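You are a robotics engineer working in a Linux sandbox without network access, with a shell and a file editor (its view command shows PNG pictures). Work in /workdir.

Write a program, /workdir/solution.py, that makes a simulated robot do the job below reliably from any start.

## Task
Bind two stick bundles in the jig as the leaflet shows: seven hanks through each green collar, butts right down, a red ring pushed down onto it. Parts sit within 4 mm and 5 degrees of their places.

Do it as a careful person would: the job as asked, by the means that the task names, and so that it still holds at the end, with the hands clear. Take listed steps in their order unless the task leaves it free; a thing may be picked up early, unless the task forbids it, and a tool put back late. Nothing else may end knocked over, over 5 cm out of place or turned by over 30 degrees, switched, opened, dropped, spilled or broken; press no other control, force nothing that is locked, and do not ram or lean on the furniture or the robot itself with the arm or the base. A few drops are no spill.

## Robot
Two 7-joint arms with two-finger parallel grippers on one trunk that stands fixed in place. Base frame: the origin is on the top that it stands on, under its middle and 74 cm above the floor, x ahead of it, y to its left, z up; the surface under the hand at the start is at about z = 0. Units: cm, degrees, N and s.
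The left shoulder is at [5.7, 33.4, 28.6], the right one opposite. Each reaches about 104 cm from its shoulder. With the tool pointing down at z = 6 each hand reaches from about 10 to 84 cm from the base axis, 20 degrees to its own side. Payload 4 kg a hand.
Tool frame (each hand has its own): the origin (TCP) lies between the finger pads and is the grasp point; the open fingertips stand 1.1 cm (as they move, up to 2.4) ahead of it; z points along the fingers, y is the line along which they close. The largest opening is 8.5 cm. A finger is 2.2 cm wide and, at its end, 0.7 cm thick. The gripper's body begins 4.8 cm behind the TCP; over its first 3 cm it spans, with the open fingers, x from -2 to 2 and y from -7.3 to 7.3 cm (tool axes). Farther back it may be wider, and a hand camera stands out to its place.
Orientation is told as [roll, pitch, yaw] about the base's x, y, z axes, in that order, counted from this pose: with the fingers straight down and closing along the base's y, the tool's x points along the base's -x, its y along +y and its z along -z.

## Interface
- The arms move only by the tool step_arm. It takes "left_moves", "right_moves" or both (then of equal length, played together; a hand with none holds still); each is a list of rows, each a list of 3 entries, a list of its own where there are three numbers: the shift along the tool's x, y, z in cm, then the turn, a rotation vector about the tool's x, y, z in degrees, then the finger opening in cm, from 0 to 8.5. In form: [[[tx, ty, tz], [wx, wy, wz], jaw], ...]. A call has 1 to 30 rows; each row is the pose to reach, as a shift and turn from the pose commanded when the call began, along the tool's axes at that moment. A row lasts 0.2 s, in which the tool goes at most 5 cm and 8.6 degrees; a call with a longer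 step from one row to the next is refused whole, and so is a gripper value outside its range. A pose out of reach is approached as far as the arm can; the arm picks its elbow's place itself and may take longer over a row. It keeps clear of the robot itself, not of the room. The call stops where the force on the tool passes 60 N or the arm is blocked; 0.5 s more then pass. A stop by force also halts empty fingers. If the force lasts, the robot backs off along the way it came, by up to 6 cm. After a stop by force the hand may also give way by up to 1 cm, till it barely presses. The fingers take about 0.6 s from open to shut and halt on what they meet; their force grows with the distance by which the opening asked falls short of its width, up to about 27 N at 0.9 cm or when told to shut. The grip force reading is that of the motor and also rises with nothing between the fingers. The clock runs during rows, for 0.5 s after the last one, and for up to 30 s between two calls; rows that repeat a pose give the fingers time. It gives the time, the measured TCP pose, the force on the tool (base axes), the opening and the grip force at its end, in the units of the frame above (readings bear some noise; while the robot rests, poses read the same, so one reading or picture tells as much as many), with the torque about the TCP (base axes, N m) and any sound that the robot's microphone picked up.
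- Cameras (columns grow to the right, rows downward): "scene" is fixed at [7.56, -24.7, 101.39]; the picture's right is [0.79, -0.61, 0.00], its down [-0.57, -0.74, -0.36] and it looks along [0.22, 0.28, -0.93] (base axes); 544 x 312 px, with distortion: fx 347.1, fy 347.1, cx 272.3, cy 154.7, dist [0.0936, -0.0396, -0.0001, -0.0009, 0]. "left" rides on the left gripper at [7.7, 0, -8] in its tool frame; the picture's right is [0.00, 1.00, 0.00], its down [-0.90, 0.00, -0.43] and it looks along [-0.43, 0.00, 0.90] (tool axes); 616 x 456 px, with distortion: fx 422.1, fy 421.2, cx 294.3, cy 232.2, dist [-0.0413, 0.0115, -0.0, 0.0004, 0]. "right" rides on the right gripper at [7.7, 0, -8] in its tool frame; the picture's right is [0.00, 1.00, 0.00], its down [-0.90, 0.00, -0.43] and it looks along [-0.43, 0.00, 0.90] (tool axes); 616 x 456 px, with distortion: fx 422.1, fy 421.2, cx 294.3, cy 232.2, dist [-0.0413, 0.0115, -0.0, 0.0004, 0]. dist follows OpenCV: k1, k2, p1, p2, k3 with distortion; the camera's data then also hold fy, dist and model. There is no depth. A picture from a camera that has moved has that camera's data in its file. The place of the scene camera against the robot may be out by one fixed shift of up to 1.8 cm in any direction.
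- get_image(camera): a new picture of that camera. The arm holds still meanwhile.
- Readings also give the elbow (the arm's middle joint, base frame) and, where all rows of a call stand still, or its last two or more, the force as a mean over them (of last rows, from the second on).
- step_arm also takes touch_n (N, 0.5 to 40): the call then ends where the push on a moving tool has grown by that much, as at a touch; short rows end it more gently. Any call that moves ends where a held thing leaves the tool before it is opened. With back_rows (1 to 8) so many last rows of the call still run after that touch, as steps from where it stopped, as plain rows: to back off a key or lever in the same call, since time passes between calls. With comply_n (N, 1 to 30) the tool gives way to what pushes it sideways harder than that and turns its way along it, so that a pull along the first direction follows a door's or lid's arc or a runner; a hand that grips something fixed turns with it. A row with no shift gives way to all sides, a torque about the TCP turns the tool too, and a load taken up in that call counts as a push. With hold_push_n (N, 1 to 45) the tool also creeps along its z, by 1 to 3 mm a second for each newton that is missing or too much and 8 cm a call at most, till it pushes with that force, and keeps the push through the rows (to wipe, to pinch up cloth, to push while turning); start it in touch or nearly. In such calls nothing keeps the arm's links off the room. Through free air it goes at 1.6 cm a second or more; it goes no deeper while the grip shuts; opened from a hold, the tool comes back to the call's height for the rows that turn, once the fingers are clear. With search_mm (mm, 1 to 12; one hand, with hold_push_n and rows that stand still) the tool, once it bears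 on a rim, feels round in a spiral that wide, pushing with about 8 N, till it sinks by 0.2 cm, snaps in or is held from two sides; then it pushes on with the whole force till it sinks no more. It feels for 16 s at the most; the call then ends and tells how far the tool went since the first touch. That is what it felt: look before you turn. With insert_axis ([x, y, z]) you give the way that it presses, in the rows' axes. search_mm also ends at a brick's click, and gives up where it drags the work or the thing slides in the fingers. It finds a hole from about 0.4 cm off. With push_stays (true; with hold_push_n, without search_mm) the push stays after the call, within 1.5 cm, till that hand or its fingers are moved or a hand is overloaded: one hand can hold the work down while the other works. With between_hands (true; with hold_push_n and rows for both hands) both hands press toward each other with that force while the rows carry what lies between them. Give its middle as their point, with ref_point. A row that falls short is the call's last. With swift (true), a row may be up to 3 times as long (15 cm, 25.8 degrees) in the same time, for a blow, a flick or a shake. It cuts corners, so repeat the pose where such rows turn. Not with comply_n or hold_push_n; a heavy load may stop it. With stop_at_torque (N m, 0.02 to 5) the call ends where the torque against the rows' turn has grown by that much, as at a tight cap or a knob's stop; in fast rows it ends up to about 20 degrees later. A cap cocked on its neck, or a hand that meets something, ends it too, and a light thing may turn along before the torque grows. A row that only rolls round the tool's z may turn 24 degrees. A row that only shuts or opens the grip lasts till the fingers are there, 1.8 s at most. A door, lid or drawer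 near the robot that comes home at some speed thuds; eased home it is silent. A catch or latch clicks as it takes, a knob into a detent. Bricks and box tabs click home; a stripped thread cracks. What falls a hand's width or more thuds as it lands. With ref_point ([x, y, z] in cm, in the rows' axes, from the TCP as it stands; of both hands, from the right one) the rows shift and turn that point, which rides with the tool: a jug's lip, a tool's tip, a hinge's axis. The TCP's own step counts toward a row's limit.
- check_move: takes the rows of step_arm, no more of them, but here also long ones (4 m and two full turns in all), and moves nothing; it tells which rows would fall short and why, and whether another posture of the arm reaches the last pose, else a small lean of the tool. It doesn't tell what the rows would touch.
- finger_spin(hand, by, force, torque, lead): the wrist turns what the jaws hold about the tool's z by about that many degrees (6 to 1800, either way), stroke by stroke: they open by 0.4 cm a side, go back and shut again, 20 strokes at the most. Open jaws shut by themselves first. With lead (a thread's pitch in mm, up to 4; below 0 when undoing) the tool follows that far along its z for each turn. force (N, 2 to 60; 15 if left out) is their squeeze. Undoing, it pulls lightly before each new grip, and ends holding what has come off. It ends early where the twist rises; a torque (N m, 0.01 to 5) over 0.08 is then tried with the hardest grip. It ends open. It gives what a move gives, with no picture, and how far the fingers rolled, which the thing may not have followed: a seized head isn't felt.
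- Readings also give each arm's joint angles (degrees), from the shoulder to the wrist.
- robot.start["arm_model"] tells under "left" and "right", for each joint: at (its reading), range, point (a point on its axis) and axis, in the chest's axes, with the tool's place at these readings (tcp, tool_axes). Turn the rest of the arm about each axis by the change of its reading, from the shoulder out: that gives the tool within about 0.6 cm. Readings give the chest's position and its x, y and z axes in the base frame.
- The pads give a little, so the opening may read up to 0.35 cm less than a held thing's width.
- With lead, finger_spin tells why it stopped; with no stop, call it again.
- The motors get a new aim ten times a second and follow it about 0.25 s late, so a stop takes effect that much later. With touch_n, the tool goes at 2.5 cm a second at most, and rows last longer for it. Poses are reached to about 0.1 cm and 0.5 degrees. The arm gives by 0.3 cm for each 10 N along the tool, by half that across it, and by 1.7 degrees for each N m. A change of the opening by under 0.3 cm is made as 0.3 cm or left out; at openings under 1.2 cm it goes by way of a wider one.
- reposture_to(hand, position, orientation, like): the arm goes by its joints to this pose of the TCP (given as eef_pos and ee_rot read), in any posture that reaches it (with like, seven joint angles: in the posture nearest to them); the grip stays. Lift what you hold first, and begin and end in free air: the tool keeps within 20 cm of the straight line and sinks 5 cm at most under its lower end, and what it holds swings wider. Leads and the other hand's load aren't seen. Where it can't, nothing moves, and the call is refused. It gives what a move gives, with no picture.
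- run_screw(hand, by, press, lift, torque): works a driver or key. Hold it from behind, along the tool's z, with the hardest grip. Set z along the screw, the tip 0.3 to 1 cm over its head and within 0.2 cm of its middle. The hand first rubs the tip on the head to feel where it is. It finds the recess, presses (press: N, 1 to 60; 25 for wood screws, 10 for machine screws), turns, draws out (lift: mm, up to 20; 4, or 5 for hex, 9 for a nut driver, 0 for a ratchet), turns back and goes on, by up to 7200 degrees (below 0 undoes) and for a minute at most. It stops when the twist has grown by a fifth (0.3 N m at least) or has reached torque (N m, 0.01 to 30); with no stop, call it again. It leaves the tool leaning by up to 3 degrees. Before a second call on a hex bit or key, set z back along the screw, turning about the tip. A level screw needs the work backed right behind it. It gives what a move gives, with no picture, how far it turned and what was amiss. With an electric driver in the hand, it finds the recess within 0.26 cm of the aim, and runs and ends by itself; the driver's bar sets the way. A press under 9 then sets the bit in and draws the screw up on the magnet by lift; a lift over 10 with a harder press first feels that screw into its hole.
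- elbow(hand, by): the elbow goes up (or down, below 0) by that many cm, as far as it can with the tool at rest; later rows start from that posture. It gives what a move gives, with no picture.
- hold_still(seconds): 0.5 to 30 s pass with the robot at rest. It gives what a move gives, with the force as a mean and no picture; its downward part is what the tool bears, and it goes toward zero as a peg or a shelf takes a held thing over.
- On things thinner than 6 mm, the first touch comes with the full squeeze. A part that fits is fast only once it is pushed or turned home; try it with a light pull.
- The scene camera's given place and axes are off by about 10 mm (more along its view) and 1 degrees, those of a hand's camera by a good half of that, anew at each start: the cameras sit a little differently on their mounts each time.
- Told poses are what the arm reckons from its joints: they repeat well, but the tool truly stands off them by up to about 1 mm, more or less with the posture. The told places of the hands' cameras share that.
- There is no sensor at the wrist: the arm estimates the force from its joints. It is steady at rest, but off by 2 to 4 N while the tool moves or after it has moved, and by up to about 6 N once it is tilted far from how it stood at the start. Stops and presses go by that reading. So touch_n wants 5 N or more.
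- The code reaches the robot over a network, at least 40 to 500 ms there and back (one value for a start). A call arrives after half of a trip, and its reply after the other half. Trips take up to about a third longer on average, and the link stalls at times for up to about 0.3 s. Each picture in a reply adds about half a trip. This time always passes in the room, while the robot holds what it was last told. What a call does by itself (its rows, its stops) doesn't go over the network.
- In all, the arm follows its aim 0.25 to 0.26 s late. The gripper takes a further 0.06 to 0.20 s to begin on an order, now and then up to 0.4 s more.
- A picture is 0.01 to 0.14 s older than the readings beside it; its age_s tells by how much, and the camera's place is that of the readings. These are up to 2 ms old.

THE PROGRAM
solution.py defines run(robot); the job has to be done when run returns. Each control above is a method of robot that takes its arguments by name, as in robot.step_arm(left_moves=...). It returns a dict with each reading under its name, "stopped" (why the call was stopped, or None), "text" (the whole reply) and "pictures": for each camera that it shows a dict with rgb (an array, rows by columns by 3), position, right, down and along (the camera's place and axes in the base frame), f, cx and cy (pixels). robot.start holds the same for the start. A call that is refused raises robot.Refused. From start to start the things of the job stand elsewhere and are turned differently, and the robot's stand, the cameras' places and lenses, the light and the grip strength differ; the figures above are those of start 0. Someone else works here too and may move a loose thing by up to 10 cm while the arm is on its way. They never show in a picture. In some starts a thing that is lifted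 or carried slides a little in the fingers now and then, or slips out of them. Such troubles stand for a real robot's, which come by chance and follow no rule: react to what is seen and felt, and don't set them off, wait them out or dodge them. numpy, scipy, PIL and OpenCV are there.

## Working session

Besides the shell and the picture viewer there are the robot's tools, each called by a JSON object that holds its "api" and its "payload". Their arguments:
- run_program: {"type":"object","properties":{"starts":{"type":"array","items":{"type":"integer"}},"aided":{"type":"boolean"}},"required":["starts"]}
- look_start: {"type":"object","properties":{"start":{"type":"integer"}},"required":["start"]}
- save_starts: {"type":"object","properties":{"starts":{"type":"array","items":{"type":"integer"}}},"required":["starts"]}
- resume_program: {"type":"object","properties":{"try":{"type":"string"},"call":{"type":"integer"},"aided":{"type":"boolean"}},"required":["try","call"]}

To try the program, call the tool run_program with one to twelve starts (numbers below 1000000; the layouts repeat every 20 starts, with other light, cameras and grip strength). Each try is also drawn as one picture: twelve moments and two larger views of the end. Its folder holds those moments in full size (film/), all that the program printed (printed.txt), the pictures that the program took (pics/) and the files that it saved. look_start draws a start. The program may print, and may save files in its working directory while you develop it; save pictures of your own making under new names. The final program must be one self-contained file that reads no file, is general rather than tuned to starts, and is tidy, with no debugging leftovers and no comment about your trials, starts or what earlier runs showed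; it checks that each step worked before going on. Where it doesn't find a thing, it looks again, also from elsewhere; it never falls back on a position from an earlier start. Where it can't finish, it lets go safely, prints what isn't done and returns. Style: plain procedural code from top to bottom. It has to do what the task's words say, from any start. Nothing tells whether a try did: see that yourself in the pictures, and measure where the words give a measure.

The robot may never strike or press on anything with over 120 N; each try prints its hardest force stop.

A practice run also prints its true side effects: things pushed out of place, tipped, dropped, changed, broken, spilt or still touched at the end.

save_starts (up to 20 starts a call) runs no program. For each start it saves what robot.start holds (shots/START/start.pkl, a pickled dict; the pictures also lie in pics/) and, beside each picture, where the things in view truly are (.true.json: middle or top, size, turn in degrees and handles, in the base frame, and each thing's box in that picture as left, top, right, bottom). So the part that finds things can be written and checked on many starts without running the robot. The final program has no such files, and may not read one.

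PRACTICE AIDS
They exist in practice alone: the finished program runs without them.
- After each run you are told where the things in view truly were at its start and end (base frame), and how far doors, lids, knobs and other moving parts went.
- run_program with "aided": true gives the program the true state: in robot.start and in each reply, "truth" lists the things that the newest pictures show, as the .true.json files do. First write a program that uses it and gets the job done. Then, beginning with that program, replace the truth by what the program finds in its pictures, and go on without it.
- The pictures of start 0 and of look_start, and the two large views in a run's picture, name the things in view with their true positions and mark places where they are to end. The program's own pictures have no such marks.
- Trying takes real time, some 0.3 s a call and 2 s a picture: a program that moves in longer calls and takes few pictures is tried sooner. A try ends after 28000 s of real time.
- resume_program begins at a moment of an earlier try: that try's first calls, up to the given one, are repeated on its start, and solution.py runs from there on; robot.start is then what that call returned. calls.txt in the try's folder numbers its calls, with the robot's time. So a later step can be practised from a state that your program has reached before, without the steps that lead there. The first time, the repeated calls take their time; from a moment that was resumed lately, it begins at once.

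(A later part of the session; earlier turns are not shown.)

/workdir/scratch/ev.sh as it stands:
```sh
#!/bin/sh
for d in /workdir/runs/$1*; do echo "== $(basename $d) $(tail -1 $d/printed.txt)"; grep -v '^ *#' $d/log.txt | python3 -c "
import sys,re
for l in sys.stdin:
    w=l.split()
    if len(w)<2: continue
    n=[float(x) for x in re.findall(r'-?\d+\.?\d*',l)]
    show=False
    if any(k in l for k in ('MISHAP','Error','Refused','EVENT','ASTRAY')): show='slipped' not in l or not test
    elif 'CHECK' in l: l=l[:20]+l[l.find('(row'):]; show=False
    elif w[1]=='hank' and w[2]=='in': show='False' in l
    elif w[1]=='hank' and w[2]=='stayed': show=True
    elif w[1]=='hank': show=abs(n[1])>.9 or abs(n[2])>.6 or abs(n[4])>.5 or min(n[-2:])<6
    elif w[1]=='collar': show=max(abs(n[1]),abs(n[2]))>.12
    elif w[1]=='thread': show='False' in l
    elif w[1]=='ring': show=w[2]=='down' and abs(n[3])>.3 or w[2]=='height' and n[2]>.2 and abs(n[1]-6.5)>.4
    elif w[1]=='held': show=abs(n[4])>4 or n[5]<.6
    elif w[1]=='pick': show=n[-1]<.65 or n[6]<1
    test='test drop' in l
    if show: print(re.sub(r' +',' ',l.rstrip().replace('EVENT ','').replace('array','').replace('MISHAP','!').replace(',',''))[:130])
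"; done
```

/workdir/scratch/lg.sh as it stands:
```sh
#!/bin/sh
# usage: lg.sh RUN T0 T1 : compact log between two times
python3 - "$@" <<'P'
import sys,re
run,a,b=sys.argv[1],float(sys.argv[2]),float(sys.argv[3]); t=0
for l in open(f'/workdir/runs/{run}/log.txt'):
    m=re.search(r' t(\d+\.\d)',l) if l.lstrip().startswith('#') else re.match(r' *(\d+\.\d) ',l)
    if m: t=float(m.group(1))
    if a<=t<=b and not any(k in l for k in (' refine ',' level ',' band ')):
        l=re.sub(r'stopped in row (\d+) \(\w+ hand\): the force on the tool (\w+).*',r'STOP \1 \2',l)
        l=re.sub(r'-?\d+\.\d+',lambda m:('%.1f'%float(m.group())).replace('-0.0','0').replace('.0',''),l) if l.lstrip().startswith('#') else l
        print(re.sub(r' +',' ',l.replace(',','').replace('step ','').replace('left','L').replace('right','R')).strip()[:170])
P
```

{"api": "run_program", "payload": {"starts": [129,130,131,132,133,134,135,136,137,138]}}

```text
start 129: the program ran to its end; ended at 1010 s after 552 calls; force stops 0; side effects: none; picture: runs/024_start129/film.png
truly, at the start (base frame, cm): palm stick hank middle [42.6, 44.5, 13.3], turned -90.0 degrees; palm stick hank middle [42.6, 39.5, 13.3], turned -90.0 degrees; palm stick hank middle [42.6, 34.5, 13.3], turned -90.0 degrees; palm stick hank middle [42.6, 29.5, 13.3], turned -90.0 degrees; palm stick hank middle [37.6, 42.0, 13.3], turned -90.0 degrees; palm stick hank middle [37.6, 37.0, 13.3], turned -90.0 degrees; palm stick hank middle [37.6, 32.0, 13.3], turned -90.0 degrees; green raffia collar middle [20.7, 14.5, 1.4], turned 12.0 degrees; red raffia ring middle [26.3, 38.0, 0.8], turned 51.0 degrees; palm stick hank middle [42.6, -7.5, 13.3], turned -90.0 degrees; palm stick hank middle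 [42.6, -12.5, 13.3], turned -90.0 degrees; palm stick hank middle [42.6, -17.5, 13.3], turned -90.0 degrees; palm stick hank middle [42.6, -22.5, 13.3], turned -90.0 degrees; palm stick hank middle [37.6, -10.0, 13.3], turned -90.0 degrees; palm stick hank middle [37.6, -15.0, 13.3], turned -90.0 degrees; palm stick hank middle [37.6, -20.0, 13.3], turned -90.0 degrees
truly, at the end (base frame, cm): palm stick hank middle [33.2, 18.7, 13.7], turned -93.0 degrees; palm stick hank middle [34.5, 19.4, 13.7], turned -90.0 degrees; palm stick hank middle [35.7, 18.7, 13.7], turned -89.0 degrees; palm stick hank middle [34.4, 18.1, 13.7], turned -90.0 degrees; palm stick hank middle [33.3, 17.3, 13.7], turned -90.0 degrees; palm stick hank middle [34.5, 16.9, 13.7], turned -92.0 degrees; palm stick hank middle [35.5, 17.5, 13.7], turned -62.0 degrees; green raffia collar middle [34.5, 18.0, 4.8], turned 11.0 degrees; red raffia ring middle [34.4, 18.1, 7.0], turned -2.0 degrees; palm stick hank middle [34.5, 4.0, 13.7], turned -90.0 degrees; palm stick hank middle [35.7, 3.3, 13.7], turned -90.0 degrees; palm stick hank middle [34.5, 2.7, 13.7], turned -90.0 degrees; palm stick hank middle [33.3, 3.3, 13.7], turned -90.0 degrees; palm stick hank middle [35.7, 4.7, 13.7], turned -90.0 degrees; palm stick hank middle [34.5, 5.4, 13.7], turned -90.0 degrees; palm stick hank middle [33.5, 4.6, 13.7], turned -90.0 degrees
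Stopped: reposture_to was refused: it found no way there; nothing moved.
Not done on the left: 0 collar, 0 hanks, 0 ring.
Not done on the right: 0 collar, 0 hanks, 0 ring.

start 130: the program ran to its end; ended at 959 s after 440 calls; force stops 0; side effects: none; picture: runs/024_start130/film.png
truly, at the start (base frame, cm): palm stick hank middle [42.6, 34.5, 13.3], turned -90.0 degrees; palm stick hank middle [42.6, 29.5, 13.3], turned -90.0 degrees; palm stick hank middle [42.6, 24.5, 13.3], turned -90.0 degrees; palm stick hank middle [42.6, 19.5, 13.3], turned -90.0 degrees; palm stick hank middle [37.6, 32.0, 13.3], turned -90.0 degrees; palm stick hank middle [37.6, 27.0, 13.3], turned -90.0 degrees; palm stick hank middle [37.6, 22.0, 13.3], turned -90.0 degrees; green raffia collar middle [27.4, 16.4, 1.4], turned 4.0 degrees; red raffia ring middle [24.8, 33.3, 0.8], turned 91.0 degrees; palm stick hank middle [42.6, -17.5, 13.3], turned -90.0 degrees; palm stick hank middle [42.6, -22.5, 13.3], turned -90.0 degrees; palm stick hank middle [42.6, -27.5, 13.3], turned -90.0 degrees; palm stick hank middle [42.6, -32.5, 13.3], turned -90.0 degrees; palm stick hank middle [37.6, -20.0, 13.3], turned -90.0 degrees; palm stick hank middle [37.6, -25.0, 13.3], turned -90.0 degrees; palm stick hank middle [37.6, -30.0, 13.3], turned -90.0 degrees
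truly, at the end (base frame, cm): palm stick hank middle [33.3, 8.7, 13.7], turned -90.0 degrees; palm stick hank middle [34.6, 9.3, 13.7], turned -90.0 degrees; palm stick hank middle [35.7, 8.7, 13.7], turned -90.0 degrees; palm stick hank middle [34.5, 8.0, 13.7], turned -90.0 degrees; palm stick hank middle [33.4, 7.4, 13.7], turned -90.0 degrees; palm stick hank middle [35.7, 7.3, 13.7], turned -90.0 degrees; green raffia collar middle [34.5, 8.0, 4.8], turned -9.0 degrees; red raffia ring middle [34.5, 8.0, 7.0], turned -164.0 degrees; palm stick hank middle [34.5, -6.0, 13.7], turned -90.0 degrees; palm stick hank middle [35.7, -6.7, 13.7], turned -90.0 degrees; palm stick hank middle [33.3, -6.6, 13.7], turned -90.0 degrees; palm stick hank middle [35.7, -5.3, 13.7], turned -90.0 degrees; palm stick hank middle [34.5, -4.6, 13.7], turned -90.0 degrees; palm stick hank middle [33.3, -5.3, 13.7], turned -89.0 degrees; green raffia collar middle [34.5, -5.9, 4.8], turned -130.0 degrees; red raffia ring middle [34.6, -6.1, 7.0], turned 128.0 degrees
Both bundles are bound.

start 131: the program ran to its end; ended at 975 s after 439 calls; force stops 0; side effects: none; picture: runs/024_start131/film.png
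truly, at the start (base frame, cm): palm stick hank middle [42.6, 34.5, 13.3], turned -90.0 degrees; palm stick hank middle [42.6, 29.5, 13.3], turned -90.0 degrees; palm stick hank middle [42.6, 24.5, 13.3], turned -90.0 degrees; palm stick hank middle [42.6, 19.5, 13.3], turned -90.0 degrees; palm stick hank middle [37.6, 32.0, 13.3], turned -90.0 degrees; palm stick hank middle [37.6, 27.0, 13.3], turned -90.0 degrees; palm stick hank middle [37.6, 22.0, 13.3], turned -90.0 degrees; green raffia collar middle [25.9, 19.6, 1.4], turned 148.0 degrees; red raffia ring middle [17.6, 23.3, 0.8], turned 8.0 degrees; palm stick hank middle [42.6, -17.5, 13.3], turned -90.0 degrees; palm stick hank middle [42.6, -22.5, 13.3], turned -90.0 degrees; palm stick hank middle [42.6, -27.5, 13.3], turned -90.0 degrees; palm stick hank middle [42.6, -32.5, 13.3], turned -90.0 degrees; palm stick hank middle [37.6, -20.0, 13.3], turned -90.0 degrees; palm stick hank middle [37.6, -25.0, 13.3], turned -90.0 degrees; palm stick hank middle [37.6, -30.0, 13.3], turned -90.0 degrees
truly, at the end (base frame, cm): palm stick hank middle [33.4, 8.7, 13.7], turned -89.0 degrees; palm stick hank middle [34.5, 9.2, 13.7], turned -89.0 degrees; palm stick hank middle [35.7, 8.6, 13.7], turned -90.0 degrees; palm stick hank middle [34.5, 8.0, 13.7], turned -90.0 degrees; palm stick hank middle [33.3, 7.3, 13.7], turned -90.0 degrees; palm stick hank middle [34.5, 6.6, 13.7], turned -90.0 degrees; palm stick hank middle [35.7, 7.3, 13.7], turned -90.0 degrees; green raffia collar middle [34.5, 8.1, 4.8], turned 150.0 degrees; red raffia ring middle [34.5, 7.9, 7.0], turned -83.0 degrees; palm stick hank middle [34.5, -6.0, 13.7], turned -90.0 degrees; palm stick hank middle [35.7, -6.6, 13.7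], turned -89.0 degrees; palm stick hank middle [34.5, -7.3, 13.7], turned -90.0 degrees; palm stick hank middle [33.4, -6.7, 13.7], turned -90.0 degrees; palm stick hank middle [35.7, -5.4, 13.7], turned -90.0 degrees; palm stick hank middle [34.5, -4.8, 13.7], turned -90.0 degrees; palm stick hank middle [33.5, -5.4, 13.7], turned -90.0 degrees
Both bundles are bound.

start 132: the program ran to its end; ended at 787 s after 411 calls; force stops 0; side effects: none; picture: runs/024_start132/film.png
truly, at the start (base frame, cm): palm stick hank middle [37.6, 29.5, 13.3], turned -90.0 degrees; palm stick hank middle [37.6, 24.5, 13.3], turned -90.0 degrees; palm stick hank middle [37.6, 19.5, 13.3], turned -90.0 degrees; palm stick hank middle [37.6, 14.5, 13.3], turned -90.0 degrees; palm stick hank middle [32.6, 27.0, 13.3], turned -90.0 degrees; palm stick hank middle [32.6, 22.0, 13.3], turned -90.0 degrees; palm stick hank middle [32.6, 17.0, 13.3], turned -90.0 degrees; green raffia collar middle [18.8, 5.8, 1.4], turned -14.0 degrees; red raffia ring middle [23.2, 16.0, 0.8], turned 104.0 degrees; palm stick hank middle [37.6, -22.5, 13.3], turned -90.0 degrees; palm stick hank middle [37.6, -27.5, 13.3], turned -90.0 degrees; palm stick hank middle [37.6, -32.5, 13.3], turned -90.0 degrees; palm stick hank middle [37.6, -37.5, 13.3], turned -90.0 degrees; palm stick hank middle [32.6, -25.0, 13.3], turned -90.0 degrees; palm stick hank middle [32.6, -30.0, 13.3], turned -90.0 degrees; palm stick hank middle [32.6, -35.0, 13.3], turned -90.0 degrees
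truly, at the end (base frame, cm): palm stick hank middle [28.4, 3.7, 13.7], turned -90.0 degrees; palm stick hank middle [29.5, 4.3, 13.7], turned -90.0 degrees; palm stick hank middle [30.5, 3.6, 13.7], turned -90.0 degrees; palm stick hank middle [29.5, 3.0, 13.7], turned -90.0 degrees; palm stick hank middle [28.2, 2.3, 13.7], turned -90.0 degrees; palm stick hank middle [29.5, 1.7, 13.7], turned -90.0 degrees; palm stick hank middle [30.6, 2.3, 13.7], turned -90.0 degrees; green raffia collar middle [29.4, 2.9, 4.8], turned -30.0 degrees; red raffia ring middle [29.4, 3.0, 7.0], turned 30.0 degrees; palm stick hank middle [29.5, -11.0, 13.7], turned -90.0 degrees; palm stick hank middle [30.7, -11.7, 13.7], turned -90.0 degrees; palm stick hank middle [29.5, -12.4, 13.7], turned -90.0 degrees; palm stick hank middle [28.3, -11.7, 13.7], turned -90.0 degrees; palm stick hank middle [30.7, -10.3, 13.7], turned -90.0 degrees; palm stick hank middle [29.5, -9.7, 13.7], turned -90.0 degrees; palm stick hank middle [28.3, -10.3, 13.7], turned -90.0 degrees
Both bundles are bound.

start 133: the program ran to its end; ended at 814 s after 454 calls; force stops 0; side effects: none; picture: runs/024_start133/film.png
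truly, at the start (base frame, cm): palm stick hank middle [42.6, 24.5, 13.3], turned -90.0 degrees; palm stick hank middle [42.6, 19.5, 13.3], turned -90.0 degrees; palm stick hank middle [42.6, 14.5, 13.3], turned -90.0 degrees; palm stick hank middle [42.6, 9.5, 13.3], turned -90.0 degrees; palm stick hank middle [37.6, 22.0, 13.3], turned -90.0 degrees; palm stick hank middle [37.6, 17.0, 13.3], turned -90.0 degrees; palm stick hank middle [37.6, 12.0, 13.3], turned -90.0 degrees; green raffia collar middle [14.8, -3.5, 1.4], turned -100.0 degrees; red raffia ring middle [13.7, 17.3, 0.8], turned 157.0 degrees; palm stick hank middle [42.6, -27.5, 13.3], turned -90.0 degrees; palm stick hank middle [42.6, -32.5, 13.3], turned -90.0 degrees; palm stick hank middle [42.6, -37.5, 13.3], turned -90.0 degrees; palm stick hank middle [42.6, -42.5, 13.3], turned -90.0 degrees; palm stick hank middle [37.6, -30.0, 13.3], turned -90.0 degrees; palm stick hank middle [37.6, -35.0, 13.3], turned -90.0 degrees; palm stick hank middle [37.6, -40.0, 13.3], turned -90.0 degrees
truly, at the end (base frame, cm): palm stick hank middle [33.3, -1.3, 13.7], turned -90.0 degrees; palm stick hank middle [34.5, -0.8, 13.7], turned -90.0 degrees; palm stick hank middle [35.7, -1.3, 13.7], turned -88.0 degrees; palm stick hank middle [34.5, -2.1, 13.7], turned -90.0 degrees; palm stick hank middle [33.3, -2.7, 13.7], turned -90.0 degrees; palm stick hank middle [34.5, -3.4, 13.7], turned -90.0 degrees; palm stick hank middle [35.6, -2.7, 13.7], turned -90.0 degrees; green raffia collar middle [34.5, -2.0, 4.8], turned -131.0 degrees; red raffia ring middle [34.5, -2.1, 7.0], turned 34.0 degrees; palm stick hank middle [34.5, -16.0, 13.7], turned -90.0 degrees; palm stick hank middle [35.7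, -16.7, 13.7], turned -91.0 degrees; palm stick hank middle [34.5, -17.3, 13.7], turned -90.0 degrees; palm stick hank middle [33.3, -16.8, 13.7], turned -90.0 degrees; palm stick hank middle [35.7, -15.3, 13.7], turned -90.0 degrees; palm stick hank middle [34.5, -14.6, 13.7], turned -89.0 degrees; palm stick hank middle [33.4, -15.3, 13.7], turned -90.0 degrees
Both bundles are bound.

start 134: the program ran to its end; ended at 968 s after 507 calls; force stops 0; side effects: none; picture: runs/024_start134/film.png
truly, at the start (base frame, cm): palm stick hank middle [42.6, 34.5, 13.3], turned -90.0 degrees; palm stick hank middle [42.6, 29.5, 13.3], turned -90.0 degrees; palm stick hank middle [42.6, 24.5, 13.3], turned -90.0 degrees; palm stick hank middle [42.6, 19.5, 13.3], turned -90.0 degrees; palm stick hank middle [37.6, 32.0, 13.3], turned -90.0 degrees; palm stick hank middle [37.6, 27.0, 13.3], turned -90.0 degrees; palm stick hank middle [37.6, 22.0, 13.3], turned -90.0 degrees; green raffia collar middle [14.1, 10.4, 1.4], turned 4.0 degrees; red raffia ring middle [20.1, 29.0, 0.8], turned -149.0 degrees; palm stick hank middle [42.6, -17.5, 13.3], turned -90.0 degrees; palm stick hank middle [42.6, -22.5, 13.3], turned -90.0 degrees; palm stick hank middle [42.6, -27.5, 13.3], turned -90.0 degrees; palm stick hank middle [42.6, -32.5, 13.3], turned -90.0 degrees; palm stick hank middle [37.6, -20.0, 13.3], turned -90.0 degrees; palm stick hank middle [37.6, -25.0, 13.3], turned -90.0 degrees; palm stick hank middle [37.6, -30.0, 13.3], turned -90.0 degrees
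truly, at the end (base frame, cm): palm stick hank middle [33.3, 8.7, 13.7], turned -90.0 degrees; palm stick hank middle [34.5, 9.4, 13.7], turned -90.0 degrees; palm stick hank middle [35.7, 8.7, 13.7], turned -90.0 degrees; palm stick hank middle [34.5, 8.0, 13.7], turned -90.0 degrees; palm stick hank middle [33.3, 7.3, 13.7], turned -89.0 degrees; palm stick hank middle [34.5, 6.6, 13.7], turned -89.0 degrees; palm stick hank middle [35.7, 7.3, 13.7], turned -90.0 degrees; green raffia collar middle [34.5, 8.0, 4.8], turned -1.0 degrees; red raffia ring middle [34.5, 8.0, 7.0], turned -59.0 degrees; palm stick hank middle [34.5, -6.0, 13.7], turned -90.0 degrees; palm stick hank middle [35.7, -6.6, 13.7], turned -91.0 degrees; palm stick hank middle [34.6, -7.4, 13.7], turned -90.0 degrees; palm stick hank middle [33.3, -6.7, 13.7], turned 180.0 degrees; palm stick hank middle [35.6, -5.4, 13.7], turned -90.0 degrees; palm stick hank middle [34.5, -4.6, 13.7], turned -90.0 degrees; palm stick hank middle [33.3, -5.3, 13.7], turned -90.0 degrees
Both bundles are bound.

start 135: the program ran to its end; ended at 860 s after 480 calls; force stops 0; side effects: none; picture: runs/024_start135/film.png
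truly, at the start (base frame, cm): palm stick hank middle [42.6, 24.5, 13.3], turned -90.0 degrees; palm stick hank middle [42.6, 19.5, 13.3], turned -90.0 degrees; palm stick hank middle [42.6, 14.5, 13.3], turned -90.0 degrees; palm stick hank middle [42.6, 9.5, 13.3], turned -90.0 degrees; palm stick hank middle [37.6, 22.0, 13.3], turned -90.0 degrees; palm stick hank middle [37.6, 17.0, 13.3], turned -90.0 degrees; palm stick hank middle [37.6, 12.0, 13.3], turned -90.0 degrees; green raffia collar middle [21.8, -5.6, 1.4], turned 129.0 degrees; red raffia ring middle [18.8, 11.7, 0.8], turned -30.0 degrees; palm stick hank middle [42.6, -27.5, 13.3], turned -90.0 degrees; palm stick hank middle [42.6, -32.5, 13.3], turned -90.0 degrees; palm stick hank middle [42.6, -37.5, 13.3], turned -90.0 degrees; palm stick hank middle [42.6, -42.5, 13.3], turned -90.0 degrees; palm stick hank middle [37.6, -30.0, 13.3], turned -90.0 degrees; palm stick hank middle [37.6, -35.0, 13.3], turned -90.0 degrees; palm stick hank middle [37.6, -40.0, 13.3], turned -90.0 degrees
truly, at the end (base frame, cm): palm stick hank middle [33.3, -1.3, 13.7], turned -90.0 degrees; palm stick hank middle [34.5, -0.7, 13.7], turned -90.0 degrees; palm stick hank middle [35.6, -1.3, 13.7], turned -89.0 degrees; palm stick hank middle [34.5, -2.0, 13.7], turned -90.0 degrees; palm stick hank middle [33.4, -2.7, 13.7], turned -90.0 degrees; palm stick hank middle [34.5, -3.4, 13.7], turned -90.0 degrees; palm stick hank middle [35.6, -2.6, 13.7], turned -89.0 degrees; green raffia collar middle [34.5, -2.0, 4.8], turned 127.0 degrees; red raffia ring middle [34.4, -2.0, 7.0], turned -118.0 degrees; palm stick hank middle [34.5, -16.0, 13.7], turned -90.0 degrees; palm stick hank middle [35.7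, -16.6, 13.7], turned -90.0 degrees; palm stick hank middle [34.5, -17.4, 13.7], turned -90.0 degrees; palm stick hank middle [33.5, -16.7, 13.7], turned -90.0 degrees; palm stick hank middle [35.7, -15.3, 13.7], turned -90.0 degrees; palm stick hank middle [34.5, -14.8, 13.7], turned -90.0 degrees; palm stick hank middle [33.4, -15.4, 13.7], turned -90.0 degrees
Both bundles are bound.

start 136: the program ran to its end; ended at 1014 s after 513 calls; force stops 0; side effects: none; picture: runs/024_start136/film.png
truly, at the start (base frame, cm): palm stick hank middle [42.6, 24.5, 13.3], turned -90.0 degrees; palm stick hank middle [42.6, 19.5, 13.3], turned -90.0 degrees; palm stick hank middle [42.6, 14.5, 13.3], turned -90.0 degrees; palm stick hank middle [42.6, 9.5, 13.3], turned -90.0 degrees; palm stick hank middle [37.6, 22.0, 13.3], turned -90.0 degrees; palm stick hank middle [37.6, 17.0, 13.3], turned -90.0 degrees; palm stick hank middle [37.6, 12.0, 13.3], turned -90.0 degrees; green raffia collar middle [25.8, 8.9, 1.4], turned -56.0 degrees; red raffia ring middle [20.2, 19.3, 0.8], turned -44.0 degrees; palm stick hank middle [42.6, -27.5, 13.3], turned -90.0 degrees; palm stick hank middle [42.6, -32.5, 13.3], turned -90.0 degrees; palm stick hank middle [42.6, -37.5, 13.3], turned -90.0 degrees; palm stick hank middle [42.6, -42.5, 13.3], turned -90.0 degrees; palm stick hank middle [37.6, -30.0, 13.3], turned -90.0 degrees; palm stick hank middle [37.6, -35.0, 13.3], turned -90.0 degrees; palm stick hank middle [37.6, -40.0, 13.3], turned -90.0 degrees
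truly, at the end (base frame, cm): palm stick hank middle [33.3, -1.3, 13.7], turned -89.0 degrees; palm stick hank middle [34.6, -0.6, 13.7], turned -90.0 degrees; palm stick hank middle [35.6, -1.3, 13.7], turned -90.0 degrees; palm stick hank middle [34.5, -1.9, 13.7], turned -90.0 degrees; palm stick hank middle [33.3, -2.7, 13.7], turned -89.0 degrees; palm stick hank middle [34.5, -3.3, 13.7], turned -90.0 degrees; palm stick hank middle [35.6, -2.6, 13.7], turned -92.0 degrees; green raffia collar middle [34.6, -2.0, 4.8], turned -59.0 degrees; red raffia ring middle [34.4, -1.9, 7.0], turned -45.0 degrees; palm stick hank middle [34.5, -16.0, 13.7], turned -90.0 degrees; palm stick hank middle [35.6, -16.6, 13.7], turned -90.0 degrees; palm stick hank middle [34.5, -17.3, 13.7], turned -90.0 degrees; palm stick hank middle [33.3, -16.6, 13.7], turned -90.0 degrees; palm stick hank middle [35.7, -15.3, 13.7], turned -90.0 degrees; palm stick hank middle [34.5, -14.8, 13.7], turned -90.0 degrees; palm stick hank middle [33.5, -15.4, 13.7], turned -180.0 degrees
Both bundles are bound.

start 137: the program ran to its end; ended at 745 s after 423 calls; force stops 0; side effects: none; picture: runs/024_start137/film.png
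truly, at the start (base frame, cm): palm stick hank middle [42.6, 44.5, 13.3], turned -90.0 degrees; palm stick hank middle [42.6, 39.5, 13.3], turned -90.0 degrees; palm stick hank middle [42.6, 34.5, 13.3], turned -90.0 degrees; palm stick hank middle [42.6, 29.5, 13.3], turned -90.0 degrees; palm stick hank middle [37.6, 42.0, 13.3], turned -90.0 degrees; palm stick hank middle [37.6, 37.0, 13.3], turned -90.0 degrees; palm stick hank middle [37.6, 32.0, 13.3], turned -90.0 degrees; green raffia collar middle [23.4, 9.0, 1.4], turned -109.0 degrees; red raffia ring middle [25.4, 28.6, 0.8], turned -130.0 degrees; palm stick hank middle [42.6, -7.5, 13.3], turned -90.0 degrees; palm stick hank middle [42.6, -12.5, 13.3], turned -90.0 degrees; palm stick hank middle [42.6, -17.5, 13.3], turned -90.0 degrees; palm stick hank middle [42.6, -22.5, 13.3], turned -90.0 degrees; palm stick hank middle [37.6, -10.0, 13.3], turned -90.0 degrees; palm stick hank middle [37.6, -15.0, 13.3], turned -90.0 degrees; palm stick hank middle [37.6, -20.0, 13.3], turned -90.0 degrees
truly, at the end (base frame, cm): palm stick hank middle [33.3, 18.7, 13.7], turned -90.0 degrees; palm stick hank middle [34.5, 19.3, 13.7], turned -90.0 degrees; palm stick hank middle [35.8, 18.7, 13.7], turned -90.0 degrees; palm stick hank middle [34.5, 18.0, 13.7], turned -90.0 degrees; palm stick hank middle [33.3, 17.3, 13.7], turned -90.0 degrees; palm stick hank middle [34.5, 16.8, 13.7], turned -89.0 degrees; palm stick hank middle [35.6, 17.4, 13.7], turned -90.0 degrees; green raffia collar middle [34.4, 18.0, 4.8], turned -112.0 degrees; red raffia ring middle [34.5, 18.1, 7.0], turned -118.0 degrees; palm stick hank middle [34.5, 4.0, 13.7], turned -90.0 degrees; palm stick hank middle [35.7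, 3.3, 13.7], turned -90.0 degrees; palm stick hank middle [34.4, 2.7, 13.7], turned -90.0 degrees; palm stick hank middle [33.3, 3.3, 13.7], turned -90.0 degrees; palm stick hank middle [35.6, 4.7, 13.7], turned -90.0 degrees; palm stick hank middle [34.5, 5.3, 13.7], turned -99.0 degrees; palm stick hank middle [33.4, 4.7, 13.7], turned -90.0 degrees
Both bundles are bound.

start 138: the program ran to its end; ended at 826 s after 411 calls; force stops 0; side effects: none; picture: runs/024_start138/film.png
truly, at the start (base frame, cm): palm stick hank middle [42.6, 44.5, 13.3], turned -90.0 degrees; palm stick hank middle [42.6, 39.5, 13.3], turned -90.0 degrees; palm stick hank middle [42.6, 34.5, 13.3], turned -90.0 degrees; palm stick hank middle [42.6, 29.5, 13.3], turned -90.0 degrees; palm stick hank middle [37.6, 42.0, 13.3], turned -90.0 degrees; palm stick hank middle [37.6, 37.0, 13.3], turned -90.0 degrees; palm stick hank middle [37.6, 32.0, 13.3], turned -90.0 degrees; green raffia collar middle [23.3, 23.9, 1.4], turned 73.0 degrees; red raffia ring middle [27.1, 32.2, 0.8], turned 15.0 degrees; palm stick hank middle [42.6, -7.5, 13.3], turned -90.0 degrees; palm stick hank middle [42.6, -12.5, 13.3], turned -90.0 degrees; palm stick hank middle [42.6, -17.5, 13.3], turned -90.0 degrees; palm stick hank middle [42.6, -22.5, 13.3], turned -90.0 degrees; palm stick hank middle [37.6, -10.0, 13.3], turned -90.0 degrees; palm stick hank middle [37.6, -15.0, 13.3], turned -90.0 degrees; palm stick hank middle [37.6, -20.0, 13.3], turned -90.0 degrees
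truly, at the end (base frame, cm): palm stick hank middle [33.3, 18.7, 13.7], turned -90.0 degrees; palm stick hank middle [34.5, 19.3, 13.7], turned -90.0 degrees; palm stick hank middle [35.7, 18.7, 13.7], turned -90.0 degrees; palm stick hank middle [34.5, 18.0, 13.7], turned -90.0 degrees; palm stick hank middle [33.4, 17.4, 13.7], turned -90.0 degrees; palm stick hank middle [34.5, 16.8, 13.7], turned -90.0 degrees; palm stick hank middle [35.6, 17.3, 13.7], turned -90.0 degrees; green raffia collar middle [34.4, 18.1, 4.8], turned 43.0 degrees; red raffia ring middle [34.5, 18.0, 7.0], turned -60.0 degrees; palm stick hank middle [34.3, 4.1, 13.7], turned -90.0 degrees; palm stick hank middle [35.4, 3.5, 13.7], turned -91.0 degrees; palm stick hank middle [34.5, 2.7, 13.7], turned -90.0 degrees; palm stick hank middle [33.3, 3.3, 13.7], turned -90.0 degrees; palm stick hank middle [35.6, 4.7, 13.7], turned -91.0 degrees; palm stick hank middle [34.5, 5.4, 13.7], turned -90.0 degrees; palm stick hank middle [33.3, 4.7, 13.7], turned -90.0 degrees
Both bundles are bound.
```

```bash
cd /workdir; sh scratch/ev.sh 024 | cut -c1-120; sh scratch/lg.sh 024_start129 960 1100 | tail -22
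```

```text
== 024_start129 Not done on the right: 0 collar, 0 hanks, 0 ring.
 385.0 ! add_hank left the part slipped out of the fingers
 432.1 found (([40.26 8.07 3.01]) ([-0.94 0.34 -0.09]))
 668.7 ! fit_ring left the arm could not reach its pose
 756.7 thread 0.4 0 False [0.22 0.29 0. ] [1.1 -1.3 0.0]
 757.9 held ring [-0.76 0.1 1.61] 4.56 1.0
 764.4 thread 0.4 0 False [0.12 0.24 0.02] [1.7 -0.8 1.0]
 772.0 thread 0.6 0.2 False [ 0.34 0.48 -0.03] [0.2 -1.9 -0.3]
 779.1 thread 0.6 -0.2 False [ 0.33 0.51 -0.02] [-0.9 -1.0 0.6]
 877.3 held ring [-0.73 -0.21 1.59] 4.11 0.98
 882.8 thread 0.4 0 False [-0.19 0.36 0.25] [1.6 0.2 1.9]
 885.5 ASTRAY right 1.04
 890.2 thread 0.4 0 False [ 0.06 -0.33 0.3 ] [2.7 1.4 0.5]
 896.8 thread 0.6 0.2 False [ 0.07 -0.14 0.05] [0.9 2.9 0.8]
 904.4 thread 0.6 -0.2 False [ 0.31 -0.45 -0.22] [2.1 -0.1 1.6]
 912.5 thread 0.7 0 False [ 0.4 -0.51 -0.26] [1.2 0.2 0.7]
 913.7 ! fit_ring right the ring would not go over the bundle
 983.0 thread 0.4 0 False [ 0.12 -0.28 -0.72] [1.4 0.5 1.3]
 984.2 ASTRAY right 1.4
== 024_start130 Both bundles are bound.
 186.6 pick collar [27.47 16.22 1.65] [-0.35 -0.79 0.5 ] [-0.06 -0.03 0. ] 0.48
 203.6 ! seat_collar left the arm could not reach its pose
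 925.4 ASTRAY right 1.02
== 024_start131 Both bundles are bound.
 729.6 ! fit_ring left the arm could not reach its pose
== 024_start132 Both bundles are bound.
 113.1 collar [-0.02 0.13 0. ] 0.96
== 024_start133 Both bundles are bound.
 58.4 ! learn_jig right the views of the jig do not agree
 599.8 ! fit_ring left the arm could not reach its pose
 660.2 held ring [-0.69 0.04 1.47] 4.71 1.0
== 024_start134 Both bundles are bound.
 173.3 ! seat_collar left the fingers did not close on the part
 434.8 ! add_hank right the part slipped out of the fingers
 479.7 found (([26.14 15.03 0.64]) ([ 0.03 -1. 0. ]))
 734.1 hank [ 0.1 0.88 -0.16 0.04] [-0.03 0. -0. ] [31.42 23.55 30.16]
== 024_start135 Both bundles are bound.
 175.0 ! seat_collar left the collar would not go down to its place
 226.5 ! seat_collar left the fingers met something beside the collar
== 024_start136 Both bundles are bound.
 201.2 hank in left None [-0.17 0.18 24.6 ] [ 0.14 -0.03 5.67] False [0.5 -0.2 0.2]
 357.3 ! add_hank right the part slipped out of the fingers
 402.5 found (([25.97 8.19 0.65]) ([ 0.03 -1. 0.01]))
 529.5 hank [ 0.31 -1.13 -0.02 -0.02] [ 0.1 -0.01 0. ] [43.61 30.27 25.33]
 797.4 held ring [-0.75 0.07 1.72] 4.36 1.0
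 907.1 ! fit_ring right there is no clear way to the part
== 024_start137 Both bundles are bound.
 535.3 ! fit_ring left the arm could not reach its pose
 711.4 held ring [-0.61 -0.03 1.39] 5.74 0.93
== 024_start138 Both bundles are bound.
 582.9 ! fit_ring left the arm could not reach its pose
 789.2 held ring [-0.82 0.02 1.5 ] 4.64 0.95
 811.7 ring down [-0.05 -0. 0.36] True
#537 pic R
976.5 held ring [-0.81 -0.15 1.67] 1.77 0.98
#538 R t978 [34.8 3.7 30] [0 46.9 -60.1] F[1.1 0.9 -2.2] w4.8 q[-19 43 -73 96 -5 55 79] e[ 33 -43 60]
#539 R t983 [35 3.1 28] [0.1 48.2 -60] F[1.4 0.5 1.3] w4.8 q[-20 46 -72 98 -5 52 82] e[ 34 -44 58] STOP 22 changed
983.0 thread 0.4 0 False [ 0.12 -0.28 -0.72] [1.4 0.5 1.3]
#540 R t984.2 [35.3 2.9 31.1] [-0.4 63.4 -60.6] F[2.1 0.5 -1.8] w4.8 q[-26 56 -78 99 -10 52 88] e[ 37 -49 52]
984.2 ASTRAY R 1.4
#541 R t985 [35.1 3 30.7] [0.1 61.9 -60] F[3.3 1.6 0.5] w4.8 q[-25 55 -78 100 -10 52 88] e[ 36 -49 53]
#542 pic R
985.0 held ring [-0.73 -0.19 1.74] 2.56 0.97
#543 R t986.5 [34.7 3.7 29.9] [0.5 46.7 -59.5] F[1.5 -0.2 -1.9] w4.8 q[-19 43 -73 96 -5 55 80] e[ 33 -43 60]
#544 R t993.1 [35 2.9 26.4] [0.6 62.1 -59.3] F[3.1 0.4 -1.2] w4.8 q[-25 60 -76 102 -7 47 90] e[ 38 -49 50]
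#545 R t994.9 [35.1 2.9 25.5] [0.6 62.1 -59.3] F[2.3 0 0.4] w4.8 q[-24 61 -75 103 -6 46 91] e[ 39 -49 50]
994.9 thread 0.4 0 True [ 0.04 -0.02 -2.96] [2.3 0.0 0.4]
#546 R t1001.9 [35.1 3 9.4] [0.6 62.1 -59.4] F[2.3 1.1 0.6] w4.8 q[-21 78 -64 105 3 35 101] e[ 44 -48 38]
#547 R t1005.7 [35.1 3 8.6] [0.7 62.1 -59.3] F[3.1 0.5 0] w4.8 q[-21 78 -63 105 4 35 101] e[ 44 -48 37] STOP 16 changed
1005.7 ring down [0.05 0.01 0.14] True
#548 R t1006.9 [35.1 3 8.6] [0.7 62.1 -59.3] F[2.9 0.5 -0.8] w8.5 q[-21 78 -63 105 4 35 101] e[ 44 -48 37]
#549 R t1008.1 [40.2 -6.2 14.2] [0.8 62.1 -59.2] F[2.2 0.9 -0.9] w8.5 q[-32 73 -66 99 3 53 102] e[ 40 -55 41]
#550 pic R
1008.1 ring height 6.45 0.93
#551 R t1010.2 [40.1 -6.1 37] [0.8 62 -59.3] F[1.4 -0.6 -2.3] w8.5 q[-35 53 -81 87 -10 72 88] e[ 33 -53 54]
```

```bash
cd /workdir; sh scratch/lg.sh 024_start131 715 735 | tail -12; echo; sh scratch/lg.sh 024_start137 525 540 | tail -8; echo; sh scratch/lg.sh 024_start138 575 585 | tail -6; grep -h CHECK runs/024_start131/log.txt | cut -c1-330 | tail -3
```

```text
#334 L t718.6 [38.6 19.9 6.9] [0 -30.2 30] F[-0.4 -0.2 0.1] w4.8 q[-104 -38 -135 136 30 4 80] e[11 7 61] STOP 17 changed
718.6 set ring [ 0.03 -0.04 -0.19] True
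#335 L t720 [38.6 19.9 6.9] [0 -30.2 30] F[-0.3 -0.3 -0.1] w7 q[-104 -38 -135 136 30 4 80] e[11 7 61]
#336 L t721.2 [36.3 18.6 13.2] [-0.2 -30.1 30] F[-0.1 0.9 -0.6] w7 q[ -96 -25 -133 134 30 21 81] e[ 6 15 66]
721.2 way L 9 4 34.0 [39.59 21.53 6.41 90.01 62. 0. ] 14.2
#338 L t722.7 [36.4 18.6 13.2] [0 -30.2 30] F[0.2 0.4 -0.7] w7 q[ -96 -25 -134 134 30 21 81] e[ 6 15 66]
#339 L t729.6 [39.7 25.9 22.2] [0.6 61.8 90.4] F[-0.6 -0.8 0.8] w7 q[-175 -47 -121 114 -59 113 175] e[37 29 57]
729.6 MISHAP fit_ring L the arm could not reach its pose
#340 L t731.3 [39.6 25.8 37] [-0.2 61.7 89.7] F[0.2 -0.1 1] w7 q[-174 -26 -123 104 -55 117 149] e[25 29 66]

#301 L t529 [33.4 18.7 28.8] [-0.1 -0.1 89.9] F[-1 0.6 -0.7] w2.2 q[-118 -4 -139 107 -2 70 70] e[ 6 30 71]
#302 L t530.2 [33.4 18.7 28.8] [-0.1 -0.1 89.9] F[-1 0.6 -0.8] w0 q[-118 -4 -139 107 -2 70 70] e[ 6 30 71]
#303 L t531 [33.4 18.7 31] [-0.2 0 89.9] F[-0.9 0.3 -1.4] w0 q[-116 -2 -138 104 -2 74 68] e[ 5 30 71]
# state 303 fit_ring ('L')
#304 L t532.3 [33.4 18.7 31] [-0.1 -0.1 89.9] F[-1.1 0.3 -1.4] w8.5 q[-116 -2 -138 104 -2 74 68] e[ 5 30 71]
#305 L t535.3 [39.2 26.7 33.9] [0.2 52.6 64.8] F[0.2 0.8 -1.4] w8.5 q[-176 -31 -137 89 -42 118 157] e[28 30 64]
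535.3 MISHAP fit_ring L the arm could not reach its pose
#306 L t536.1 [39.1 26.6 34.4] [-0.1 52.1 64.6] F[-1.8 1.2 -2.6] w8.5 q[-175 -30 -137 89 -42 118 156] e[27 30 65]

#292 L t577.4 [33.3 18.5 31] [0 0 90.2] F[-1.2 0.7 -0.9] w0 q[-87 -37 -70 104 -34 91 111] e[ 4 7 62]
# state 292 fit_ring ('L')
#293 L t579 [33.3 18.5 31] [0 0 90.2] F[-1.2 0.8 -0.8] w8.5 q[-87 -37 -70 104 -34 91 111] e[ 4 7 62]
#294 L t582.9 [39.1 26.5 34] [-0.2 52.5 64.3] F[-0.1 -0.5 0.6] w8.5 q[-175 -31 -137 90 -42 117 157] e[28 29 64]
582.9 MISHAP fit_ring L the arm could not reach its pose
#295 L t583.9 [39.1 26.4 34.5] [-0.2 52.5 64.3] F[0.8 -1.8 -0.1] w8.5 q[-175 -30 -137 89 -42 118 156] e[27 29 65]
 766.8 CHECK left [39.19 21.28  6.41 90.01 62.    0.  ] left hand would fall short: row 3, 4 (row 3: joint 1, 7 at its end (1 is at the shoulder); short by 9.5 cm and 0.0 degrees; another posture of the arm reaches the last pose)
 766.8 CHECK left [39.38 21.26  6.41 80.01 62.    0.  ] left hand would fall short: row 2, 3, 4 (row 2: joint 1, 7 at its end (1 is at the shoulder); short by 3.3 cm and 5.0 degrees; another posture of the arm reaches the last pose)
 766.8 CHECK left [39.38 21.26  6.41 80.01 62.    0.  ] left hand would fall short: row 2, 3, 4 (row 2: joint 1, 6 at its end (1 is at the shoulder); short by 0.6 cm and 1.0 degrees; another posture of the arm reaches the last pose)
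```

```bash
cd /workdir; sh scratch/lg.sh 024_start135 135 262 | grep -v "pic L\|^#.* repo" | cut -c1-130; cat scratch/off.py
```

```text
#105 L t141.2 [38 5.5 42.2] [-0.1 15 90] F[-0.2 -0.1 -0.3] w7 q[ -99 -21 -101 77 -36 97 82] e[ 7 17 68]
#106 L t144.1 [21.7 -5.7 12.4] [-0.1 0.1 90] F[2.3 0.3 1.9] w7 q[ -74 -44 -114 106 -46 62 68] e[-4 5 58]
144.1 pick collar [21.64 -5.56 1.4 ] [0. 0. 1.] [-0.02 -0.01 0. ] 0.95
#108 L t145.4 [21.8 -5.6 6.9] [0 0.1 90] F[0.9 -0.7 1.9] w7 q[ -78 -48 -120 110 -52 55 72] e[-2 2 56]
#109 L t147.6 [21.8 -5.6 3.3] [0 0.1 90] F[1.8 -1.2 2.1] w7 q[ -80 -51 -124 111 -57 51 76] e[-2 1 54]
#110 L t149.4 [21.8 -5.6 3.4] [0 0.2 90] F[1.7 -1.2 2.1] w4.9 q[ -79 -51 -124 111 -57 51 76] e[-2 1 54]
149.4 way L 75 4 13.0 [34.32 -2. 6.8 90. 0. 0. ] 2.62
#112 L t152 [34.5 -2 17.9] [-0.1 0.1 90] F[2.8 -0.5 0.6] w4.9 q[ -93 -41 -114 96 -40 70 77] e[ 6 5 60]
152.0 held collar [-0.09 0.21 1.98] 0.42 0.92
#114 L t153.8 [34.6 -2.2 9.7] [0 0.1 90] F[0.3 -0.4 -0.4] w4.9 q[ -96 -48 -120 101 -48 60 83] e[ 8 1 56]
#115 L t155.2 [34.5 -2.1 8.1] [0 0.1 90] F[2.6 -1.8 1] w4.9 q[ -96 -49 -121 102 -49 59 84] e[ 8 1 56]
#116 L t158.2 [34.5 -2.1 7.3] [-0.1 0.2 90] F[1.5 -0.7 0.9] w4.9 q[ -97 -50 -122 103 -50 58 85] e[ 8 1 55] STOP 12 changed
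158.2 set collar [-0.02 0.05 0.49] True
#117 L t159.6 [34.4 -2.1 17.9] [-0.1 0.1 90] F[2.4 -0.6 0.2] w4.9 q[ -92 -41 -114 96 -40 70 78] e[ 6 5 60]
159.6 held collar [-0.09 0.19 1.95] -1.74 0.92
#119 L t161.6 [34.5 -2.1 9.7] [-0.1 0.2 90] F[0.5 -2.9 0.3] w4.9 q[ -95 -48 -119 101 -48 61 84] e[ 7 1 56]
#120 L t163.1 [34.4 -2.1 8.1] [-0.1 0.1 90] F[1.5 -1.3 0.4] w4.9 q[ -96 -49 -120 102 -50 59 85] e[ 8 1 56]
#121 L t165.7 [34.5 -2.1 7.3] [-0.1 0.1 90] F[0.9 0 1.6] w4.9 q[ -96 -50 -121 102 -51 58 86] e[ 8 0 55] STOP 10 changed
165.7 set collar [ 0.01 -0.01 0.54] True
#122 L t167.1 [34.5 -2 17.9] [-0.1 0.1 90] F[-0.1 -0.7 -0.1] w4.9 q[ -92 -42 -113 96 -41 71 78] e[ 6 4 60]
167.1 held collar [-0.07 0.19 1.96] -2.48 0.92
#124 L t169.1 [34.5 -2.1 9.6] [-0.1 0.1 90] F[0.7 -1 1.3] w4.9 q[ -95 -48 -119 101 -49 61 84] e[ 7 1 56]
#125 L t170.4 [34.5 -2.1 8.2] [0 0.2 90] F[0.7 -2.1 0.9] w4.9 q[ -96 -50 -120 102 -50 60 85] e[ 8 1 55]
#126 L t173.6 [34.5 -2.1 7.2] [-0.1 0.1 90] F[-0.4 -0.7 -0.1] w4.8 q[ -96 -50 -120 103 -51 59 86] e[ 8 0 55] STOP 13 changed
173.6 set collar [0.03 0. 0.45] True
#127 L t175 [34.4 -2 17.8] [-0.1 0.1 90] F[1.4 -0.4 0.3] w4.8 q[ -92 -42 -112 96 -41 71 79] e[ 5 4 59]
175.0 MISHAP seat_collar L the collar would not go down to its place
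#128 R t176.6 [38 -42 44] [0.1 0 -90.1] F[-0.2 0.6 -0.6] w7.1 q[-22 3 -6 79 0 98 106] e[ 8 -34 71]
#130 L t181.2 [21.7 -5.7 34] [-0.1 0 90.1] F[0.6 -0.4 2.1] w4.8 q[ -68 -31 -101 82 -30 91 54] e[-4 13 64]
#131 L t183.3 [21.8 -5.6 8.3] [0 0.2 90.1] F[1.4 0.2 0.3] w4.8 q[ -77 -47 -119 109 -50 56 71] e[-3 3 57]
#132 L t187.4 [21.8 -5.7 3.5] [0 0.2 90] F[1 -1.4 3.1] w4.8 q[ -79 -51 -123 111 -57 51 76] e[-2 1 54]
#133 L t188.6 [21.8 -5.6 3.3] [0 0.2 90] F[1.5 -0.5 -0.5] w6.8 q[ -79 -52 -124 111 -57 51 76] e[-2 1 54]
#134 L t189.7 [21.8 -5.6 10.4] [-0.1 0.3 90] F[1.5 -0.6 -0.3] w6.8 q[ -75 -45 -116 108 -48 59 70] e[-3 4 58]
#135 L t191.7 [21.7 -5.6 37] [-0.2 0.2 90.1] F[0.6 -0.8 0.7] w6.8 q[ -69 -28 -102 77 -28 95 52] e[-3 14 65]
#137 L t198.1 [38 42 44] [0 0 90.1] F[1.4 -0.6 0.8] w8.5 q[-17 3 -1 79 0 98 106] e[ 8 34 71]
#139 L t201.3 [27 4.9 44.5] [0 25 90] F[0.4 -0.8 1.6] w8.5 q[ 3 -8 -26 93 -25 82 62] e[ 0 34 70]
#142 L t204 [27 32.9 44.5] [0 25.1 90.1] F[1.2 -0.6 1.3] w8.5 q[ -9 -10 18 95 -20 105 113] e[-1 32 70]
#145 L t206.8 [18.2 10.1 42.2] [-0.2 14.8 120.1] F[1.3 0.8 2.3] w8.5 q[-21 -31 -36 101 -29 94 43] e[-15 26 64]
#148 L t209.4 [14 -5.1 44.5] [0 25.1 90] F[-1.1 -2.9 -0.4] w8.5 q[-20 -22 -58 92 -38 84 50] e[-10 28 67]
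#151 L t212.7 [38 5.6 42.2] [0.2 15.1 89.8] F[0.5 -1.2 0.3] w8.5 q[ -99 -21 -102 77 -36 97 82] e[ 7 18 68]
212.7 way L 328 4 42.28 [21.69 -5.6 3.4 90. 0. 0. ] 1.0
#154 L t220 [38 5.5 42.2] [0.1 15.1 89.8] F[0.4 -1.2 0.4] w7 q[ -99 -21 -102 77 -36 97 82] e[ 7 18 68]
#155 L t222.8 [21.6 -5.6 12.3] [0.1 -0.1 90] F[0.1 -0.1 2.4] w7 q[ -73 -45 -112 106 -47 63 69] e[-4 5 58]
222.8 pick collar [21.69 -5.6 1.4 ] [0. 0. 1.] [-0.06 -0.01 0. ] 0.93
#157 L t224.3 [21.7 -5.6 6.9] [0.1 0 90] F[-0.3 0 0.3] w7 q[ -78 -48 -121 110 -51 54 72] e[-2 3 57]
#158 L t226.5 [21.6 -5.6 4.4] [0.3 0 90] F[1.3 -0.9 2.7] w7 q[ -79 -50 -123 110 -55 52 75] e[-2 1 55] STOP 8 changed
226.5 MISHAP seat_collar L the fingers met something beside the collar
#159 L t228.9 [21.6 -5.6 36.9] [0 0 90.1] F[0.4 -0.6 1.1] w7 q[ -69 -28 -104 77 -27 95 51] e[-2 14 66]
#161 R t235.2 [38 -42 44] [0.1 0 -90.1] F[-0.2 1 -0.6] w7.1 q[-22 3 -6 79 0 98 106] e[ 8 -34 71]
#163 L t237.3 [38 42 44] [0 0.2 90] F[0.4 -1.2 0.6] w8.5 q[-18 3 -2 79 0 98 106] e[ 8 34 71]
#165 L t240.5 [27 4.9 44.5] [-0.1 25 90.2] F[1.6 -0.5 1.1] w8.5 q[ 2 -8 -27 93 -26 82 62] e[ 0 34 70]
#168 L t243.3 [27 32.9 44.5] [-0.1 25.1 90.3] F[0.8 -1.2 1.1] w8.5 q[-10 -10 17 95 -20 105 113] e[-1 32 70]
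#171 L t246 [18.2 10.1 42.2] [0.1 14.8 119.9] F[0.9 -0.4 1.4] w8.5 q[-21 -31 -36 101 -29 94 43] e[-15 26 64]
#174 L t248.6 [14 -5.1 44.5] [-0.1 24.9 89.8] F[-0.1 -0.9 0.2] w8.5 q[-21 -22 -58 92 -38 84 50] e[-10 28 67]
#177 L t251.8 [38 5.6 42.3] [0.2 15.1 89.9] F[0.5 -1.1 -0.2] w8.5 q[ -99 -21 -102 77 -36 97 82] e[ 7 18 68]
251.8 way L 324 4 42.28 [17.47 -2.89 3.4 90. 0. 0. ] 1.0
#180 L t258.6 [38 5.6 42.2] [0.2 15.1 89.9] F[0.5 -1.1 -0.2] w7 q[ -99 -21 -102 77 -36 97 82] e[ 7 18 68]
#181 L t261.6 [17.5 -2.9 12.4] [-0.1 0.1 89.9] F[0.9 -1.5 0.9] w7 q[ -64 -43 -108 114 -48 61 69] e[-8 8 59]
261.6 pick collar [17.47 -2.89 1.4 ] [0. 0. 1.] [-0.04 -0.02 0. ] 0.95
import glob, json, sys, cv2, numpy as np
np.set_printoptions(precision=2, suppress=True, linewidth=200)
def note(*a): print(*[np.round(x,2) if isinstance(x,(float,np.floating)) else x for x in a])
for f in sorted(glob.glob('/workdir/src/[a-y]*_*.py')): exec(compile(open(f).read(), f, 'exec'))
bot.mount={'left':np.zeros(6),'right':np.zeros(6)}
def load(f):
    d=json.load(open(f[:-4]+'.json')); d['rgb']=cv2.imread(f)[:,:,::-1].copy()
    p=prepare(d,'left' if 'left' in f.split('/')[-1] else 'right'); p.name=f; return p
def files(run,hand=''): return [f for f in sorted(glob.glob(f'/workdir/runs/{run}/pics/*{hand}.png'),key=lambda f:int(f.split('/')[-1].split('_')[0])) if '/000_' not in f]
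def overlay(p,X,sc=2,col=(0,255,0),im=None):
    if im is None: im=cv2.resize(p.shot['rgb'][:,:,::-1],None,fx=sc,fy=sc,interpolation=cv2.INTER_CUBIC)
    U=X if np.iscomplexobj(X) else project(p,np.reshape(X,(-1,3)))
    for u in np.ravel(U):
        if abs(u)<3000: cv2.circle(im,(int(((u.real+.5)*sc-.5)*16),int(((u.imag+.5)*sc-.5)*16)),14,col,-1,cv2.LINE_AA,4)
    return im
def sheet(ims,cols,out='/workdir/scratch/a.png'):
    H=max(i.shape[0] for i in ims);W=max(i.shape[1] for i in ims)
    ims=[cv2.copyMakeBorder(i,0,H-i.shape[0],0,W-i.shape[1],0) for i in ims]
    while len(ims)%cols: ims.append(np.zeros_like(ims[0]))
    cv2.imwrite(out,np.vstack([np.hstack(ims[i:i+cols]) for i in range(0,len(ims),cols)]))
import pickle
def shot_at(run,n):
    """the picture of call n, with bot set to the state at that time"""
    shots=pickle.load(open(f'/workdir/runs/{run}/shots.pkl','rb'))
    i=[s['n'] for s in shots].index(n); s=shots[i]
    vars(bot).update(pickle.loads(s['state'])); bot.now=s['now']
    fs=[f for f in files(run,s['camera']) if np.allclose(json.load(open(f[:-4]+'.json'))['position'],s['position'],atol=.02)]
    p=load(fs[0] if len(fs)==1 else min(fs,key=lambda f:abs(files(run).index(f)-i))); p.truth=s['truth']; return p
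import re
def pic_before(run,t):
    """number of the last picture before the note at time t, and the numbers of that note"""
    n=None
    for l in open(f'/workdir/runs/{run}/log.txt'):
        m=re.match(r' *#(\d+) pic',l)
        if m: n=int(m.group(1))
        if l.strip().startswith(str(t)) and 'refine' not in l: return n,[float(x) for x in re.findall(r'-?\d+\.?\d*(?:e-?\d+)?',l)][1:]
```

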